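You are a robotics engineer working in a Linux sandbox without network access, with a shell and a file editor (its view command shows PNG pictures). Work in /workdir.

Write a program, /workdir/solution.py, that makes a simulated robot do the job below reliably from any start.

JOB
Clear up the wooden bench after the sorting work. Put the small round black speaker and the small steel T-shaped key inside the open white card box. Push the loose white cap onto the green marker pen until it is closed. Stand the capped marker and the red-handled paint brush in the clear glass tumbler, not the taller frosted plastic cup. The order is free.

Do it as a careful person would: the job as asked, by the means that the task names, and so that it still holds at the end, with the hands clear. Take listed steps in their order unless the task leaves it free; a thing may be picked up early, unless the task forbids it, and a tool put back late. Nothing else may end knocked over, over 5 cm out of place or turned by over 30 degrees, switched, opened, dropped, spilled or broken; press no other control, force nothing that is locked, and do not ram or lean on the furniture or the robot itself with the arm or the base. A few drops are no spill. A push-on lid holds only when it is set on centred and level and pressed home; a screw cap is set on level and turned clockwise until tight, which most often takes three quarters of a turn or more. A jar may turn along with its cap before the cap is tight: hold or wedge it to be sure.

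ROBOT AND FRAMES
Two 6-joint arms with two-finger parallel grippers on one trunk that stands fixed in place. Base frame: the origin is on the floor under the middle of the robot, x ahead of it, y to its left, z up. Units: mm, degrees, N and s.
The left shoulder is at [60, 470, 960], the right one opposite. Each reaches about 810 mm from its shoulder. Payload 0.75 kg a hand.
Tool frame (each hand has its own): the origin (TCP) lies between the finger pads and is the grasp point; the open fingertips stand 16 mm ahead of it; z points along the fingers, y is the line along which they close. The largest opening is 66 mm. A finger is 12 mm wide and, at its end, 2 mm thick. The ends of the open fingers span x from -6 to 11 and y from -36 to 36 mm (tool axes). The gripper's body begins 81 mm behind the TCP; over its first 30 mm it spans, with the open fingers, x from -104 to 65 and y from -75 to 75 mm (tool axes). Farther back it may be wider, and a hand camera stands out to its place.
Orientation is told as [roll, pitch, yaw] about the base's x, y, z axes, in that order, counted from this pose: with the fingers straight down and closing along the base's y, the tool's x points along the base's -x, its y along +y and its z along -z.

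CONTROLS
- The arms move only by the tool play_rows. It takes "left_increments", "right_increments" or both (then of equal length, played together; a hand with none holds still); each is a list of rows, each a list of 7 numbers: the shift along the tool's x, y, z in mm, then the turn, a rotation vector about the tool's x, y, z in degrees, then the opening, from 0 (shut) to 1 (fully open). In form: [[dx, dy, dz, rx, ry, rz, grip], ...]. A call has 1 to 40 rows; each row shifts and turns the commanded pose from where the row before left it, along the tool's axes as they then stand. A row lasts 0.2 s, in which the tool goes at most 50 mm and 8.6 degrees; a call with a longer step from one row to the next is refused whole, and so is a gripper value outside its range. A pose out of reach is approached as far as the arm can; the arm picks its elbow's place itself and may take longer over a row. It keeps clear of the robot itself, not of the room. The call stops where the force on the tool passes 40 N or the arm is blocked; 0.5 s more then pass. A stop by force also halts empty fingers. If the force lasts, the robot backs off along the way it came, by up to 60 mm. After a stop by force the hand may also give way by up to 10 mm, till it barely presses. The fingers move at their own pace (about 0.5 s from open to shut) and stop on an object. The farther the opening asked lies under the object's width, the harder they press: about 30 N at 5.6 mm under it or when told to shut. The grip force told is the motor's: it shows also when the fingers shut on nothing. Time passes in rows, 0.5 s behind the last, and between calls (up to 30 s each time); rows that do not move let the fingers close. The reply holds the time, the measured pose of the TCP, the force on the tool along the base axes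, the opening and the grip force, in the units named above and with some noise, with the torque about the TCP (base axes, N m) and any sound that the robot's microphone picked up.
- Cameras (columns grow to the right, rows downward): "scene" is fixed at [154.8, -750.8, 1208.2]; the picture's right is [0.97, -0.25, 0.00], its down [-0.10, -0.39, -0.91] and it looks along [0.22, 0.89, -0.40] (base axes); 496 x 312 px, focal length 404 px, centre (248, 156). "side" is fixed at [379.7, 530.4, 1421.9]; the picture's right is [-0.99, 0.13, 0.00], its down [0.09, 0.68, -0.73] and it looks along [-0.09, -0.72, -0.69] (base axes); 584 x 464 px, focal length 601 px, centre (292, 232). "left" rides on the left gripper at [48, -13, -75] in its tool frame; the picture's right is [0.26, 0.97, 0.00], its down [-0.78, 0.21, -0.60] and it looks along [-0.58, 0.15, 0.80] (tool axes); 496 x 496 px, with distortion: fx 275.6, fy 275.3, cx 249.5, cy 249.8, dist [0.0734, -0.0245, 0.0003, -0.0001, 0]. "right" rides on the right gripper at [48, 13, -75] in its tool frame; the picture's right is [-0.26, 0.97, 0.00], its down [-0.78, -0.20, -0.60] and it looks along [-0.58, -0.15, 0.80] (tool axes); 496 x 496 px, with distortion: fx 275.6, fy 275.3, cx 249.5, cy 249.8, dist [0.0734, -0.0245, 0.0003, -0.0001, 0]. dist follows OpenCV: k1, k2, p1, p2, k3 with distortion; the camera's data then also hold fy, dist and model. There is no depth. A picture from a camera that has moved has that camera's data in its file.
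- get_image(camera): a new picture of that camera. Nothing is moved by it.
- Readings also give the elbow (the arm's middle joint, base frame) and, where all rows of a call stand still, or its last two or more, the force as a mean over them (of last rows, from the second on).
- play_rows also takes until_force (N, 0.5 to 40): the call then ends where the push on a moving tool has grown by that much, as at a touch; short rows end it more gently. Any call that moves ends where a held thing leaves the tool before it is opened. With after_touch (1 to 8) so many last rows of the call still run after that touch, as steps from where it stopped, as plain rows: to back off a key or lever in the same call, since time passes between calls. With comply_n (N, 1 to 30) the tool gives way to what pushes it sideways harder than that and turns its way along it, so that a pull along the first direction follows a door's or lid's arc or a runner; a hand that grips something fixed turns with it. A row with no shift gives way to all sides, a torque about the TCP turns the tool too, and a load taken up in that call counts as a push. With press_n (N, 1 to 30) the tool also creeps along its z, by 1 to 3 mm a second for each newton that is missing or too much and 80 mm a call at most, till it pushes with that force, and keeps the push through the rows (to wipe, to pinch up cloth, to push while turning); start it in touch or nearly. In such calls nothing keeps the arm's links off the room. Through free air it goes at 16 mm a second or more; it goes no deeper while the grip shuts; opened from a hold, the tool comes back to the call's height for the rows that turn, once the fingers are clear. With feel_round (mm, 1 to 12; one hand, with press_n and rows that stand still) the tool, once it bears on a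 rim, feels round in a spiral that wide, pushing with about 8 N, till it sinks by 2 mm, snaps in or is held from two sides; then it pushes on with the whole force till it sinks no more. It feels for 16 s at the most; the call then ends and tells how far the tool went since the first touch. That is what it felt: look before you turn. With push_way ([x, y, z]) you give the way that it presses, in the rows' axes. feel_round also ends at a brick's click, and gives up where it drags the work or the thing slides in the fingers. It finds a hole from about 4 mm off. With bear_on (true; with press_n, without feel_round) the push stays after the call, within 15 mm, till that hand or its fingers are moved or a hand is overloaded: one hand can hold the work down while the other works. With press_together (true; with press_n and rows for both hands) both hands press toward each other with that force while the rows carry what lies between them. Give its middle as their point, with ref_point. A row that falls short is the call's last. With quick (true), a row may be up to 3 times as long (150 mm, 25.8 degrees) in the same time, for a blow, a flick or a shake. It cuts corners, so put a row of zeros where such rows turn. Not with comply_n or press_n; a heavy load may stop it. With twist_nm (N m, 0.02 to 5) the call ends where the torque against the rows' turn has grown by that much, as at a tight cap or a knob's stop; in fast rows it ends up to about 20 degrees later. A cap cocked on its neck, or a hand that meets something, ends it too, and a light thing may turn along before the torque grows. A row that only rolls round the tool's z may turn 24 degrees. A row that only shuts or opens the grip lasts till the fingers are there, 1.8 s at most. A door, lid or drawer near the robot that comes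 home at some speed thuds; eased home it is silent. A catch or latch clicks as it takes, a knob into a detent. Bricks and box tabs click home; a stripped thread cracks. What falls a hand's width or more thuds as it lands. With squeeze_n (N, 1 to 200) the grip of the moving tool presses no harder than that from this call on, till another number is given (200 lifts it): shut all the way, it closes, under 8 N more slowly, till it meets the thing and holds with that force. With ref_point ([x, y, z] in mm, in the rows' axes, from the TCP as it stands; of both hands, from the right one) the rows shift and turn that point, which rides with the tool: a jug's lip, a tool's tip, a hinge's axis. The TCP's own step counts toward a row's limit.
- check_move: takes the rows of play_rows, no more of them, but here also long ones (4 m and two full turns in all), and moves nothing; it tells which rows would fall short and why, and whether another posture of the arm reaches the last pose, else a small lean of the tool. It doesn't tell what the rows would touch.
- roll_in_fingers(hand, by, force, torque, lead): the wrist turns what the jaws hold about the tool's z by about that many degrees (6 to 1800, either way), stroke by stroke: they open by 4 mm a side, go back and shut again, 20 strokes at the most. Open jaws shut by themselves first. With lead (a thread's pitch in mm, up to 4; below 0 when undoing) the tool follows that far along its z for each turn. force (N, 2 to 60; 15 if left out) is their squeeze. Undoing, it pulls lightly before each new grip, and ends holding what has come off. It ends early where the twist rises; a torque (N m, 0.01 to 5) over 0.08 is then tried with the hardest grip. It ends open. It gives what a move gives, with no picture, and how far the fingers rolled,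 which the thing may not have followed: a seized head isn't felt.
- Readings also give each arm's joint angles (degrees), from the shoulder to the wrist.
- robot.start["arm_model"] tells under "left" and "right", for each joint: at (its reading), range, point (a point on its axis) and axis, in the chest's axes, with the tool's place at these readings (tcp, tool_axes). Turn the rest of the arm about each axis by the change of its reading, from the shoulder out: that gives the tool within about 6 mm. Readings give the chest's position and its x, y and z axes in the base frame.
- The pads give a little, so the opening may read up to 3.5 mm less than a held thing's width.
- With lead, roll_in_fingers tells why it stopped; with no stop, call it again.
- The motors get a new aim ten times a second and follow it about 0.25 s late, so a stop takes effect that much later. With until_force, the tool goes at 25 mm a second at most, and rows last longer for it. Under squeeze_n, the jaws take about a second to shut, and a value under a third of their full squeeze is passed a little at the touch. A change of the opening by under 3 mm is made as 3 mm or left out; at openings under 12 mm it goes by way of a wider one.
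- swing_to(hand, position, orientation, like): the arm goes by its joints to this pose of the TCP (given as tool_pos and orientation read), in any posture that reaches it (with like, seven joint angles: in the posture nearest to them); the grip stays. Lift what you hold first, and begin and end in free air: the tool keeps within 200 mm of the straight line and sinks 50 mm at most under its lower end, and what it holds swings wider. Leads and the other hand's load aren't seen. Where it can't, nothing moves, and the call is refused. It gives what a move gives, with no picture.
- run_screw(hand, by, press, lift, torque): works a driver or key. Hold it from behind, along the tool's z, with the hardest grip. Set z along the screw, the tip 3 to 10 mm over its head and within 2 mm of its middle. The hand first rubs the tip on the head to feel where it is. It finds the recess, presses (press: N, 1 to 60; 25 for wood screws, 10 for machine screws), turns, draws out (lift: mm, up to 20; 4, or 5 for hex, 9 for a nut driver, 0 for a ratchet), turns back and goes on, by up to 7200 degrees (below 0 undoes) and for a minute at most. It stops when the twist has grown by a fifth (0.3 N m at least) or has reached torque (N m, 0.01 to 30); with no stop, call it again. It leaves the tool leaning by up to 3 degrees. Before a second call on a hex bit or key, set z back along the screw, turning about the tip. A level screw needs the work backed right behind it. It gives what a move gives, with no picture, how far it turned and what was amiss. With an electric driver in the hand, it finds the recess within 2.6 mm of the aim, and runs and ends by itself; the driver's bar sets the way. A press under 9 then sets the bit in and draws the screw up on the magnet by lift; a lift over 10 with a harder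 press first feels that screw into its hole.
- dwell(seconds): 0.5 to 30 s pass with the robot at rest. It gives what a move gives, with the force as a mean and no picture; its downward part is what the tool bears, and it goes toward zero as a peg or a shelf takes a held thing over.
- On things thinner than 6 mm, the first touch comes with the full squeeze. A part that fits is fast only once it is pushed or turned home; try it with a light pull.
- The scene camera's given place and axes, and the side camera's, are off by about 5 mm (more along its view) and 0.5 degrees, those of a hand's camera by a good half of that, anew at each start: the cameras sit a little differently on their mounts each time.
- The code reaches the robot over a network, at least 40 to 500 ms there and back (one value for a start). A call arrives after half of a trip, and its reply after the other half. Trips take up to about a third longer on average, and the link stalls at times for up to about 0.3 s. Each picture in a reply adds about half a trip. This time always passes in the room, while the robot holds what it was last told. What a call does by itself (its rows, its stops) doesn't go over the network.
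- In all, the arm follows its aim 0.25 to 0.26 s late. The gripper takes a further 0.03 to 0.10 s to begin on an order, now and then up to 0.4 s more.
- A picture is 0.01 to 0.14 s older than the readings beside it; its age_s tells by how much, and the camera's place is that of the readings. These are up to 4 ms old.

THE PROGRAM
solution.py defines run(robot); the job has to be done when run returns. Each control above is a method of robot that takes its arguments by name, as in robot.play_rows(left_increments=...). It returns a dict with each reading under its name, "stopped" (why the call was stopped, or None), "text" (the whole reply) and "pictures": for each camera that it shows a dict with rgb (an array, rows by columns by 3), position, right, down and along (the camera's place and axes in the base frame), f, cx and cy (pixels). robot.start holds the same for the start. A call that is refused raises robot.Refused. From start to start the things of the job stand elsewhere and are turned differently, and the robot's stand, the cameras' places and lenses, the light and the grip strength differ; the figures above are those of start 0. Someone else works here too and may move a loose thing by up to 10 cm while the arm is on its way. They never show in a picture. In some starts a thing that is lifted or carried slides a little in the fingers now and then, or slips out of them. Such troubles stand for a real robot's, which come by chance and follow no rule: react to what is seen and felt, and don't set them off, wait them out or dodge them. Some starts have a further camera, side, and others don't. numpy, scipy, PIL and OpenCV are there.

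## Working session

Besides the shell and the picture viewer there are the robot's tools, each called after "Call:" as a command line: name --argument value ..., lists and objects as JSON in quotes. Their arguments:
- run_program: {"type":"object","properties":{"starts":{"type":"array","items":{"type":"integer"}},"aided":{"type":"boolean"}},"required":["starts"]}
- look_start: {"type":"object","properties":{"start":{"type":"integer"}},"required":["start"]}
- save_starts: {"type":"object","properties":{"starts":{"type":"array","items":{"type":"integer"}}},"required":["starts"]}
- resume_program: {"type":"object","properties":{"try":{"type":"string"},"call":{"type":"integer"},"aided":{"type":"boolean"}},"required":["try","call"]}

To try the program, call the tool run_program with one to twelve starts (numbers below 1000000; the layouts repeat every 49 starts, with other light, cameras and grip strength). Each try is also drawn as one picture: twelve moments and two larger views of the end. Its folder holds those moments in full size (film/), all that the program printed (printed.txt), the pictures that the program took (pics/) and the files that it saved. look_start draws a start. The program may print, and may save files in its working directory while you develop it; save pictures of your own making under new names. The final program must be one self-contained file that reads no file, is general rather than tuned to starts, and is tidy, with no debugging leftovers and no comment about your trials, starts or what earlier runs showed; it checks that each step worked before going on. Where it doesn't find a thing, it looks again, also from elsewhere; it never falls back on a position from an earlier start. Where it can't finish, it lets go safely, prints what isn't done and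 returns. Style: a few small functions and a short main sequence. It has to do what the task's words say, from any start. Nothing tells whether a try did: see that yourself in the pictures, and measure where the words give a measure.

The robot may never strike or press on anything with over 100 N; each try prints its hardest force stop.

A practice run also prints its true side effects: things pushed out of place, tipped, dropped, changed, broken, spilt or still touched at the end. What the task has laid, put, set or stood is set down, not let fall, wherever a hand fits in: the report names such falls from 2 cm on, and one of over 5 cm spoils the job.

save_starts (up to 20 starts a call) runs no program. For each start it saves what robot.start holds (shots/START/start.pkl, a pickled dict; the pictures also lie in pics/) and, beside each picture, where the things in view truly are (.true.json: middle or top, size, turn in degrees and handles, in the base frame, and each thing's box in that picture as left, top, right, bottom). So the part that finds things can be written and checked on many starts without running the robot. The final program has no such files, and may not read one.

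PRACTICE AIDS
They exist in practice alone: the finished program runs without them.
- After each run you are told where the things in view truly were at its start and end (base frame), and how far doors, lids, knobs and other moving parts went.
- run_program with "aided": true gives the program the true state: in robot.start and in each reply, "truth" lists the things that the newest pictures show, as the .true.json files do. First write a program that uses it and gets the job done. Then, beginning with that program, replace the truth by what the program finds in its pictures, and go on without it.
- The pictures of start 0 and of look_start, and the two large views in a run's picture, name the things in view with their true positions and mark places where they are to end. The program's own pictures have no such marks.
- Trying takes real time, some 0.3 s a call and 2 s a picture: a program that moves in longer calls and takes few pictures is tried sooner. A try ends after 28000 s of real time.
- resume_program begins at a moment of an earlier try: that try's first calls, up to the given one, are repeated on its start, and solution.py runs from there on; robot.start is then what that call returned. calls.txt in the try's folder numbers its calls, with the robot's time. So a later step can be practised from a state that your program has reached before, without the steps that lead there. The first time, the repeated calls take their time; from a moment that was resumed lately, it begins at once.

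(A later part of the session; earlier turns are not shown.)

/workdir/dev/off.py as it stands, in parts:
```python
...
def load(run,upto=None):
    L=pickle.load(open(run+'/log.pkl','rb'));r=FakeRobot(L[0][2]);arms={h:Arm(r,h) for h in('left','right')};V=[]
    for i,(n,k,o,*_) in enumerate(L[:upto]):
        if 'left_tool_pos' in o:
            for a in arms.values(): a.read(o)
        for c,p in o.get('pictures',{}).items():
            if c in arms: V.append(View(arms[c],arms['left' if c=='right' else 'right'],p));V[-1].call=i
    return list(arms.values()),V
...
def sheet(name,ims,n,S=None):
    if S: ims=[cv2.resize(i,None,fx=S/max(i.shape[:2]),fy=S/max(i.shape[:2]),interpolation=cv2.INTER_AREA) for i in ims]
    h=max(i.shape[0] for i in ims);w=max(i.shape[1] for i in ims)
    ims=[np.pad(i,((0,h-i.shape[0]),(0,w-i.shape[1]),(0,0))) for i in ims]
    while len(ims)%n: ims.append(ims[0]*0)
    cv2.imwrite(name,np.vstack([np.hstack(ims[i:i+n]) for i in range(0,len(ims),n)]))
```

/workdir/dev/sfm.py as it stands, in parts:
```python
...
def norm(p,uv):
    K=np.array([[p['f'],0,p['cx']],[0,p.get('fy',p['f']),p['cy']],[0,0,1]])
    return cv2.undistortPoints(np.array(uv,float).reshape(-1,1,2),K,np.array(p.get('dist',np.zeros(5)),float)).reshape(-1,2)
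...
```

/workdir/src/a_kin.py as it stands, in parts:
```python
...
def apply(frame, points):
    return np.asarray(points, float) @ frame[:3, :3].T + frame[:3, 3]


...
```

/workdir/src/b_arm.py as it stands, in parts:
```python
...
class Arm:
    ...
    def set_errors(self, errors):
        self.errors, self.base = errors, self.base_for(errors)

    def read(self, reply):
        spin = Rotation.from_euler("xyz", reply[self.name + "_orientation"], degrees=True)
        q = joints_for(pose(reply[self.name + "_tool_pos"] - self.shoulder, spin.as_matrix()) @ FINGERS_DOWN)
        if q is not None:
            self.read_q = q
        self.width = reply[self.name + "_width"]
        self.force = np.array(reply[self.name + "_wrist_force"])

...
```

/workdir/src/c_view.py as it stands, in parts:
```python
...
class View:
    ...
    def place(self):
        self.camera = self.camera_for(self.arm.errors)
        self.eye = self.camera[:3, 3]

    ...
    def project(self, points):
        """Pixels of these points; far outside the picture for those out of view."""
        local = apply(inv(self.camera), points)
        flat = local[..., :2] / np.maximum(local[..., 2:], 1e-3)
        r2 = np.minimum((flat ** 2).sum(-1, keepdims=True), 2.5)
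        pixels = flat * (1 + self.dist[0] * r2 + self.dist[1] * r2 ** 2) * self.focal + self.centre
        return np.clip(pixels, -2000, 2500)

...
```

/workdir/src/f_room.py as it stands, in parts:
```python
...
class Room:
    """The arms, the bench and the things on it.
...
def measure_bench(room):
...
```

Call:
run_program --starts '[2,12,18,24,44]'

```text
start 2: the program ran to its end; ended at 212 s after 67 calls; force stops 0; side effects: none; picture: runs/007_start2/film.png
truly, at the start (base frame, mm): small black speaker middle [425.0, -202.0, 742.0], turned -122.0 degrees; white card insert top [612.0, -65.0, 736.0], turned 30.0 degrees; small steel t key middle [476.0, -84.0, 738.0], turned -178.0 degrees; green marker middle [395.0, -25.0, 743.0], turned 0.0 degrees; glass tumbler middle [550.0, 130.0, 780.0], turned -90.0 degrees; narrow red paint brush middle [475.0, 170.0, 741.0], turned 110.0 degrees; marker cap middle [395.0, 102.0, 752.0], turned -90.0 degrees; frosted plastic cup middle [638.0, 110.0, 797.0], turned -90.0 degrees; black three-way socket wrench middle [565.0, 285.0, 742.0], turned -90.0 degrees; pale grey light switch middle [477.0, -302.0, 740.0], turned -73.0 degrees; black webbing strap middle [466.0, -338.0, 743.0], its own corners [[464.0, -465.0, 735.0], [456.0, -305.0, 747.0], [437.0, -282.0, 741.0], [434.0, -458.0, 735.0]], 88% lying open; white card insert middle [612.0, -65.0, 763.0], turned 30.0 degrees
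truly, at the end (base frame, mm): small black speaker middle [425.0, -202.0, 742.0], turned -122.0 degrees; white card insert top [612.0, -65.0, 736.0], turned 30.0 degrees; small steel t key middle [476.0, -84.0, 738.0], turned -178.0 degrees; green marker middle [395.0, -25.0, 743.0], turned 0.0 degrees; glass tumbler middle [550.0, 130.0, 780.0], turned -90.0 degrees; narrow red paint brush middle [475.0, 170.0, 741.0], turned 110.0 degrees; black webbing strap middle [466.0, -338.0, 743.0], its own corners [[464.0, -465.0, 735.0], [456.0, -305.0, 747.0], [437.0, -282.0, 741.0], [434.0, -458.0, 735.0]], 88% lying open; pale grey light switch middle [477.0, -302.0, 740.0], turned -73.0 degrees; black power adapter middle [501.0, -539.0, 749.0], turned 176.0 degrees; marker cap middle [395.0, 102.0, 752.0], turned -90.0 degrees; black three-way socket wrench middle [565.0, 285.0, 742.0], turned -90.0 degrees; big led bulb middle [570.0, -483.0, 765.0], turned -76.0 degrees; blue plastic clip middle [524.0, -581.0, 744.0], turned -178.0 degrees
truly, parts that move: perfume bottle sprayer slides from 0 (shut) to 2 (open) mm: -0 at the start, -0 to -0 on the way, -0 at the end
28 228.68198567713904 [393.28  -1.76 736.62] [-0.11 -0.33  0.75] 10.02317632

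start 12: the program ran to its end; ended at 216 s after 67 calls; force stops 0; side effects: none; picture: runs/007_start12/film.png
truly, at the start (base frame, mm): small black speaker middle [441.0, -213.0, 742.0], turned -80.0 degrees; white card insert top [582.0, -173.0, 736.0], turned 119.0 degrees; small steel t key middle [459.0, -127.0, 738.0], turned -105.0 degrees; green marker middle [345.0, -125.0, 743.0], turned 0.0 degrees; glass tumbler middle [500.0, 30.0, 780.0], turned -90.0 degrees; narrow red paint brush middle [425.0, 69.0, 741.0], turned 110.0 degrees; marker cap middle [345.0, 2.0, 752.0], turned -90.0 degrees; frosted plastic cup middle [588.0, 10.0, 797.0], turned -90.0 degrees; black three-way socket wrench middle [515.0, 185.0, 742.0], turned -90.0 degrees; white card insert middle [582.0, -173.0, 763.0], turned 119.0 degrees; pale grey light switch middle [427.0, -402.0, 740.0], turned -73.0 degrees
truly, at the end (base frame, mm): small black speaker middle [441.0, -213.0, 742.0], turned -80.0 degrees; small steel t key middle [459.0, -127.0, 738.0], turned -105.0 degrees; green marker middle [345.0, -125.0, 743.0], turned 0.0 degrees; glass tumbler middle [500.0, 30.0, 780.0], turned -90.0 degrees; narrow red paint brush middle [425.0, 69.0, 741.0], turned 110.0 degrees; black webbing strap middle [416.0, -438.0, 743.0], its own corners [[414.0, -566.0, 735.0], [406.0, -405.0, 747.0], [387.0, -382.0, 741.0], [384.0, -559.0, 735.0]], 88% lying open; pale grey light switch middle [427.0, -402.0, 740.0], turned -73.0 degrees; red perfume bottle middle [571.0, -371.0, 749.0], turned 35.0 degrees; blue bottle opener middle [545.0, -443.0, 736.0], turned -150.0 degrees; black three-way socket wrench middle [515.0, 185.0, 742.0], turned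 -90.0 degrees; big led bulb middle [520.0, -583.0, 765.0], turned -76.0 degrees; black power adapter middle [451.0, -639.0, 749.0], turned 176.0 degrees; black trim bar middle [570.0, -270.0, 741.0], turned 0.0 degrees
truly, parts that move: perfume bottle sprayer slides from 0 (shut) to 2 (open) mm: -0 at the start, -0 to -0 on the way, -0 at the end
28 279.42185150383904 [352.35   9.24 734.31] [-0.01  0.1   1.  ] 9.54860912

start 18: the program ran to its end; ended at 164 s after 58 calls; force stops 0; side effects: none; picture: runs/007_start18/film.png
truly, at the start (base frame, mm): small black speaker middle [284.0, -402.0, 742.0], turned -6.0 degrees; white card insert top [413.0, -465.0, 736.0], turned -113.0 degrees; small steel t key middle [250.0, -478.0, 738.0], turned -121.0 degrees; green marker middle [262.0, -297.0, 743.0], turned -45.0 degrees; glass tumbler middle [481.0, -297.0, 780.0], turned -135.0 degrees; narrow red paint brush middle [437.0, -140.0, 741.0], turned 47.0 degrees; white card insert middle [413.0, -465.0, 763.0], turned -113.0 degrees; frosted plastic cup middle [529.0, -373.0, 797.0], turned -135.0 degrees; black trim bar middle [318.0, -559.0, 741.0], turned -45.0 degrees; marker cap middle [352.0, -207.0, 752.0], turned -135.0 degrees; red perfume bottle middle [247.0, -631.0, 749.0], turned -10.0 degrees; pale grey light switch middle [124.0, -551.0, 740.0], turned -118.0 degrees; perfume bottle sprayer middle [297.0, -639.0, 749.0], slid to -0.0 (shut 0.0, open 2.0)
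truly, at the end (base frame, mm): small black speaker middle [284.0, -402.0, 742.0], turned -6.0 degrees; white card insert top [413.0, -465.0, 736.0], turned -113.0 degrees; small steel t key middle [250.0, -478.0, 738.0], turned -121.0 degrees; green marker middle [262.0, -297.0, 743.0], turned -45.0 degrees; glass tumbler middle [481.0, -297.0, 780.0], turned -135.0 degrees; narrow red paint brush middle [437.0, -140.0, 741.0], turned 47.0 degrees; white card insert middle [413.0, -465.0, 763.0], turned -113.0 degrees; frosted plastic cup middle [529.0, -373.0, 797.0], turned -135.0 degrees; marker cap middle [352.0, -207.0, 752.0], turned -135.0 degrees; black trim bar middle [318.0, -559.0, 741.0], turned -45.0 degrees; pale grey light switch middle [124.0, -551.0, 740.0], turned -118.0 degrees; red perfume bottle middle [247.0, -631.0, 749.0], turned -10.0 degrees; perfume bottle sprayer middle [297.0, -639.0, 749.0], slid to -0.0 (shut 0.0, open 2.0); black webbing strap middle [91.0, -569.0, 743.0], its own corners [[-1.0, -657.0, 735.0], [106.0, -538.0, 747.0], [109.0, -508.0, 741.0], [-17.0, -631.0, 735.0]], 88% lying open; blue bottle opener middle [179.0, -663.0, 736.0], turned 165.0 degrees
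truly, parts that move: perfume bottle sprayer slides from 0 (shut) to 2 (open) mm: -0 at the start, -0 to -0 on the way, -0 at the end
24 163.888688865584 [ 337.92 -240.73  732.25] [ -0.15   0.57 -40.75] 8.633546574

start 24: the program ran to its end; ended at 203 s after 66 calls; force stops 0; side effects: none; picture: runs/007_start24/film.png
truly, at the start (base frame, mm): small black speaker middle [450.0, -172.0, 742.0], turned -90.0 degrees; small steel t key middle [423.0, -62.0, 738.0], turned -63.0 degrees; green marker middle [345.0, -25.0, 743.0], turned 0.0 degrees; glass tumbler middle [432.0, 44.0, 780.0], turned 91.0 degrees; narrow red paint brush middle [416.0, 222.0, 741.0], turned -88.0 degrees; marker cap middle [345.0, 102.0, 752.0], turned -90.0 degrees; frosted plastic cup middle [588.0, 110.0, 797.0], turned -90.0 degrees; white card insert middle [552.0, -69.0, 763.0], turned 100.0 degrees; pale grey light switch middle [427.0, -302.0, 740.0], turned -73.0 degrees; black three-way socket wrench middle [515.0, 285.0, 742.0], turned -90.0 degrees; black webbing strap middle [416.0, -338.0, 743.0], its own corners [[414.0, -465.0, 735.0], [406.0, -305.0, 747.0], [387.0, -282.0, 741.0], [384.0, -458.0, 735.0]], 88% lying open; black trim bar middle [570.0, -170.0, 741.0], turned 0.0 degrees; red perfume bottle middle [571.0, -271.0, 749.0], turned 35.0 degrees; perfume bottle sprayer middle [612.0, -242.0, 749.0], slid to -0.0 (shut 0.0, open 2.0); blue bottle opener middle [546.0, -343.0, 736.0], turned -150.0 degrees
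truly, at the end (base frame, mm): small black speaker middle [450.0, -172.0, 742.0], turned -90.0 degrees; small steel t key middle [423.0, -62.0, 738.0], turned -63.0 degrees; green marker middle [345.0, -25.0, 743.0], turned 0.0 degrees; glass tumbler middle [432.0, 44.0, 780.0], turned 91.0 degrees; narrow red paint brush middle [416.0, 222.0, 741.0], turned -88.0 degrees; black webbing strap middle [416.0, -338.0, 743.0], its own corners [[414.0, -465.0, 735.0], [406.0, -305.0, 747.0], [387.0, -282.0, 741.0], [384.0, -458.0, 735.0]], 88% lying open; pale grey light switch middle [427.0, -302.0, 740.0], turned -73.0 degrees; black power adapter middle [451.0, -539.0, 749.0], turned 176.0 degrees; black three-way socket wrench middle [515.0, 285.0, 742.0], turned -90.0 degrees; big led bulb middle [520.0, -483.0, 765.0], turned -76.0 degrees; blue plastic clip middle [474.0, -581.0, 744.0], turned -178.0 degrees; marker cap middle [345.0, 102.0, 752.0], turned -90.0 degrees; blue bottle opener middle [546.0, -343.0, 736.0], turned -150.0 degrees; red perfume bottle middle [571.0, -271.0, 749.0], turned 35.0 degrees; round yellow sticker middle [468.0, -644.0, 762.0], its own corners [[455.0, -635.0, 762.0], [459.0, -657.0, 762.0], [485.0, -652.0, 762.0], [481.0, -630.0, 762.0]], 100% lying open
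truly, parts that move: perfume bottle sprayer slides from 0 (shut) to 2 (open) mm: -0 at the start, -0 to -0 on the way, -0 at the end
28 261.3066172806377 [346.18   6.27 734.23] [ 0.03 -0.05 -0.5 ] 9.0420662

start 44: the program ran to its end; ended at 212 s after 68 calls; force stops 0; side effects: none; picture: runs/007_start44/film.png
truly, at the start (base frame, mm): small black speaker middle [413.0, -204.0, 742.0], turned -96.0 degrees; white card insert top [435.0, -13.0, 736.0], turned 138.0 degrees; small steel t key middle [497.0, -120.0, 738.0], turned -160.0 degrees; green marker middle [345.0, -25.0, 743.0], turned 0.0 degrees; glass tumbler middle [500.0, 130.0, 780.0], turned -90.0 degrees; narrow red paint brush middle [393.0, 213.0, 741.0], turned 82.0 degrees; marker cap middle [345.0, 102.0, 752.0], turned -90.0 degrees; white card insert middle [435.0, -13.0, 763.0], turned 138.0 degrees; frosted plastic cup middle [588.0, 110.0, 797.0], turned -90.0 degrees; pale grey light switch middle [427.0, -302.0, 740.0], turned -73.0 degrees; black webbing strap middle [416.0, -338.0, 743.0], its own corners [[414.0, -465.0, 735.0], [406.0, -305.0, 747.0], [387.0, -282.0, 741.0], [384.0, -458.0, 735.0]], 88% lying open
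truly, at the end (base frame, mm): small black speaker middle [413.0, -204.0, 742.0], turned -96.0 degrees; white card insert top [435.0, -13.0, 736.0], turned 138.0 degrees; small steel t key middle [497.0, -120.0, 738.0], turned -160.0 degrees; green marker middle [345.0, -25.0, 743.0], turned 0.0 degrees; glass tumbler middle [500.0, 130.0, 780.0], turned -90.0 degrees; narrow red paint brush middle [393.0, 213.0, 741.0], turned 82.0 degrees; black webbing strap middle [416.0, -338.0, 743.0], its own corners [[414.0, -465.0, 735.0], [406.0, -305.0, 747.0], [387.0, -282.0, 741.0], [384.0, -458.0, 735.0]], 88% lying open; pale grey light switch middle [427.0, -302.0, 740.0], turned -73.0 degrees; black power adapter middle [451.0, -539.0, 749.0], turned 176.0 degrees; big led bulb middle [520.0, -483.0, 765.0], turned -76.0 degrees; black three-way socket wrench middle [515.0, 285.0, 742.0], turned -90.0 degrees; blue plastic clip middle [474.0, -581.0, 744.0], turned -178.0 degrees; blue bottle opener middle [546.0, -343.0, 736.0], turned -150.0 degrees; marker cap middle [345.0, 102.0, 752.0], turned -90.0 degrees; red perfume bottle middle [571.0, -271.0, 749.0], turned 35.0 degrees; white power adapter middle [468.0, -643.0, 748.0], turned -79.0 degrees
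truly, parts that move: perfume bottle sprayer slides from 0 (shut) to 2 (open) mm: -0 at the start, -0 to -0 on the way, -0 at the end
28 285.80271213086723 [348.49   3.04 733.47] [-0.01  0.3   0.75] 9.669762966
```

```bash
cd /workdir; cat >> dev/off.py <<'E'
import os
def getroom(run,upto=None,fresh=False):
    arms,V=load(run,upto);room=Room(arms[0].robot);room.arms=arms;room.survey=V[2:]
    f=run+'/cal.pkl'
    if os.path.exists(f) and not fresh:
        st,er,room.wall=pickle.load(open(f,'rb'))
        for a,e in zip(arms,er): a.stand=st;a.set_errors(e)
        for v in V: v.place()
    else:
        measure_bench(room);pickle.dump((arms[0].stand,[a.errors for a in arms],room.wall),open(f,'wb'))
    return room
E
cat > /tmp/t.py <<'E'
exec(open('dev/off.py').read())
ims=[]
CELL=2
GRID=np.stack(np.meshgrid(np.arange(-80,440,CELL),np.arange(-450,450,CELL),[0.],indexing='ij'),-1)[:,:,0]
def fused(views,h,wall):
    st=[]
    for v in views:
        px=v.project(GRID+h*Z).astype('f4')
        t=cv2.remap(v.tones,px,None,cv2.INTER_LINEAR);ok=cv2.remap(v.free,px,None,cv2.INTER_NEAREST)>0
        ok&=np.linalg.norm(GRID-v.eye,axis=-1)<2*v.eye[2]
        on=ok&(GRID[...,0]>0)&(GRID[...,0]<wall)
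        if on.sum()<500: continue
        st.append(np.where(ok[...,None],t-np.median(t[on],0),np.inf))
    st=np.sort(st,0);n=np.isfinite(st).sum(0,keepdims=True)
    return np.nan_to_num(np.take_along_axis(st,n//2%len(st),0)[0],posinf=0),n[0,...,0]
for s in (2,12,18,24,44):
    room=getroom(f'runs/007_start{s}');t=time.time()
    m,n=fused(room.survey,0,room.wall);print(time.time()-t,room.wall)
    im=np.clip(np.exp(m)*140,0,255).astype('u1')[::-1,::-1,::-1]
    c=np.clip(128+400*(m-m[...,1:2]),0,255).astype('u1')[::-1,::-1,::-1]
    ims+=[im,c,cv2.applyColorMap((n*12).clip(0,255).astype('u1')[::-1,::-1],cv2.COLORMAP_JET)]
sheet('v/a.png',ims,3)
E
python /tmp/t.py
```

```text
0.3952903747558594 223.75031165846775
0.3681833744049072 279.4910736458361
0.3021230697631836 163.94246278302847
0.3793978691101074 261.1783237845826
0.39824604988098145 280.1244124720641
```

View /workdir/v/a.png

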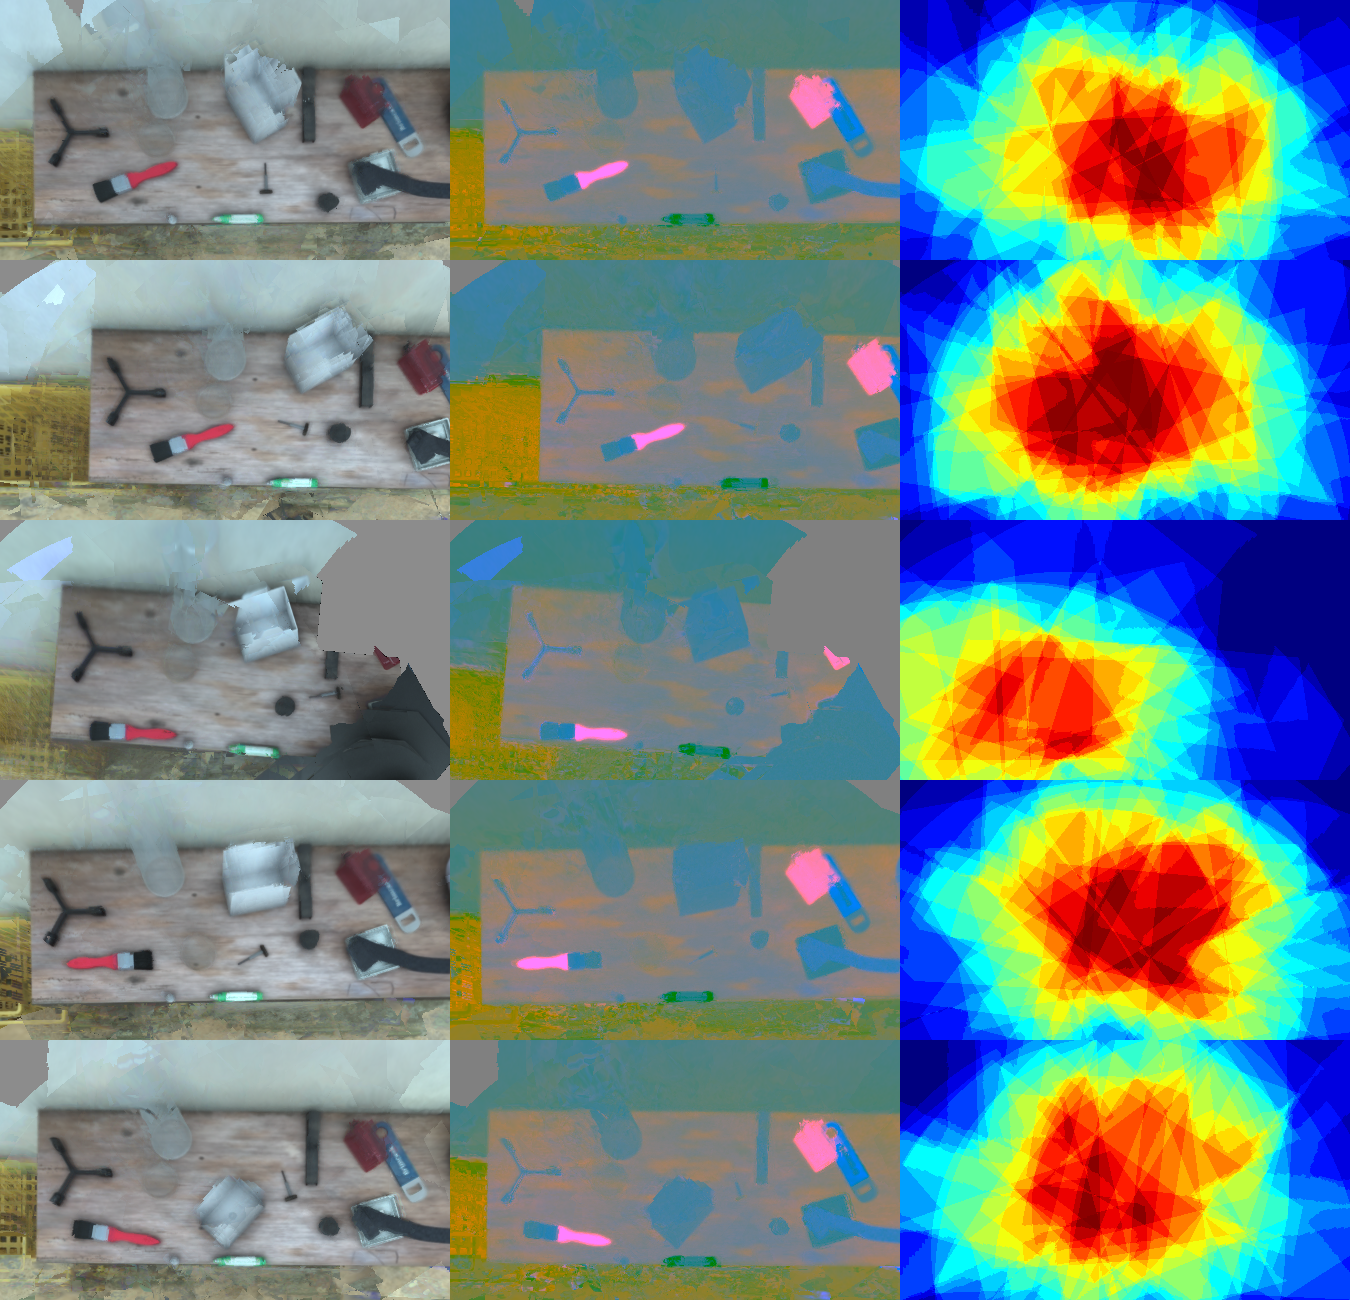

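```bash
cd /workdir; cat > /tmp/t.py <<'E'
exec(open('dev/off.py').read())
ims=[]
room=getroom('runs/007_start18');a=room.arms[1]
V=[v for v in room.survey]
def cover(v): 
    p=v.project(apply(a.stand,[[160,-470,850],[100,-400,850],[150,-350,850]]));return ((p>0)&(p<495)).all(1).sum()
V=sorted(V,key=lambda v:-cover(v))[:4]
arms2,V2=load('runs/006_start1');
for v in V+[V2[-3],V2[-5]]:
    im=(255*(v.rgb[:,:,::-1]/255)**.5).astype('u1').copy();S=v.arm.stand
    t=np.radians(np.arange(0,360,4))
    for r,z,c in((100,833,(0,0,255)),(70,912,(0,255,0)),(60,960,(255,0,0))):
        for p in v.project(apply(S,np.c_[60+r*np.cos(t),-470+r*np.sin(t),z+0*t])): cv2.circle(im,tuple(p.astype(int)),1,c,-1)
    for x,z,c in((190,833,(0,255,255)),(100,833,(255,0,255))):
        for p in v.project(apply(S,[[x,y,z] for y in range(-600,600,10)])): cv2.circle(im,tuple(p.astype(int)),1,c,-1)
    ims.append(im)
d=pickle.load(open('shots/18/start.pkl','rb'))
sheet('v/a.png',ims+[np.ascontiguousarray((255*(d['pictures'][k]['rgb'][:,:,::-1]/255)**.6).astype('u1')) for k in('side','scene')],4,400)
E
python /tmp/t.py
```

```text
(no output)
```

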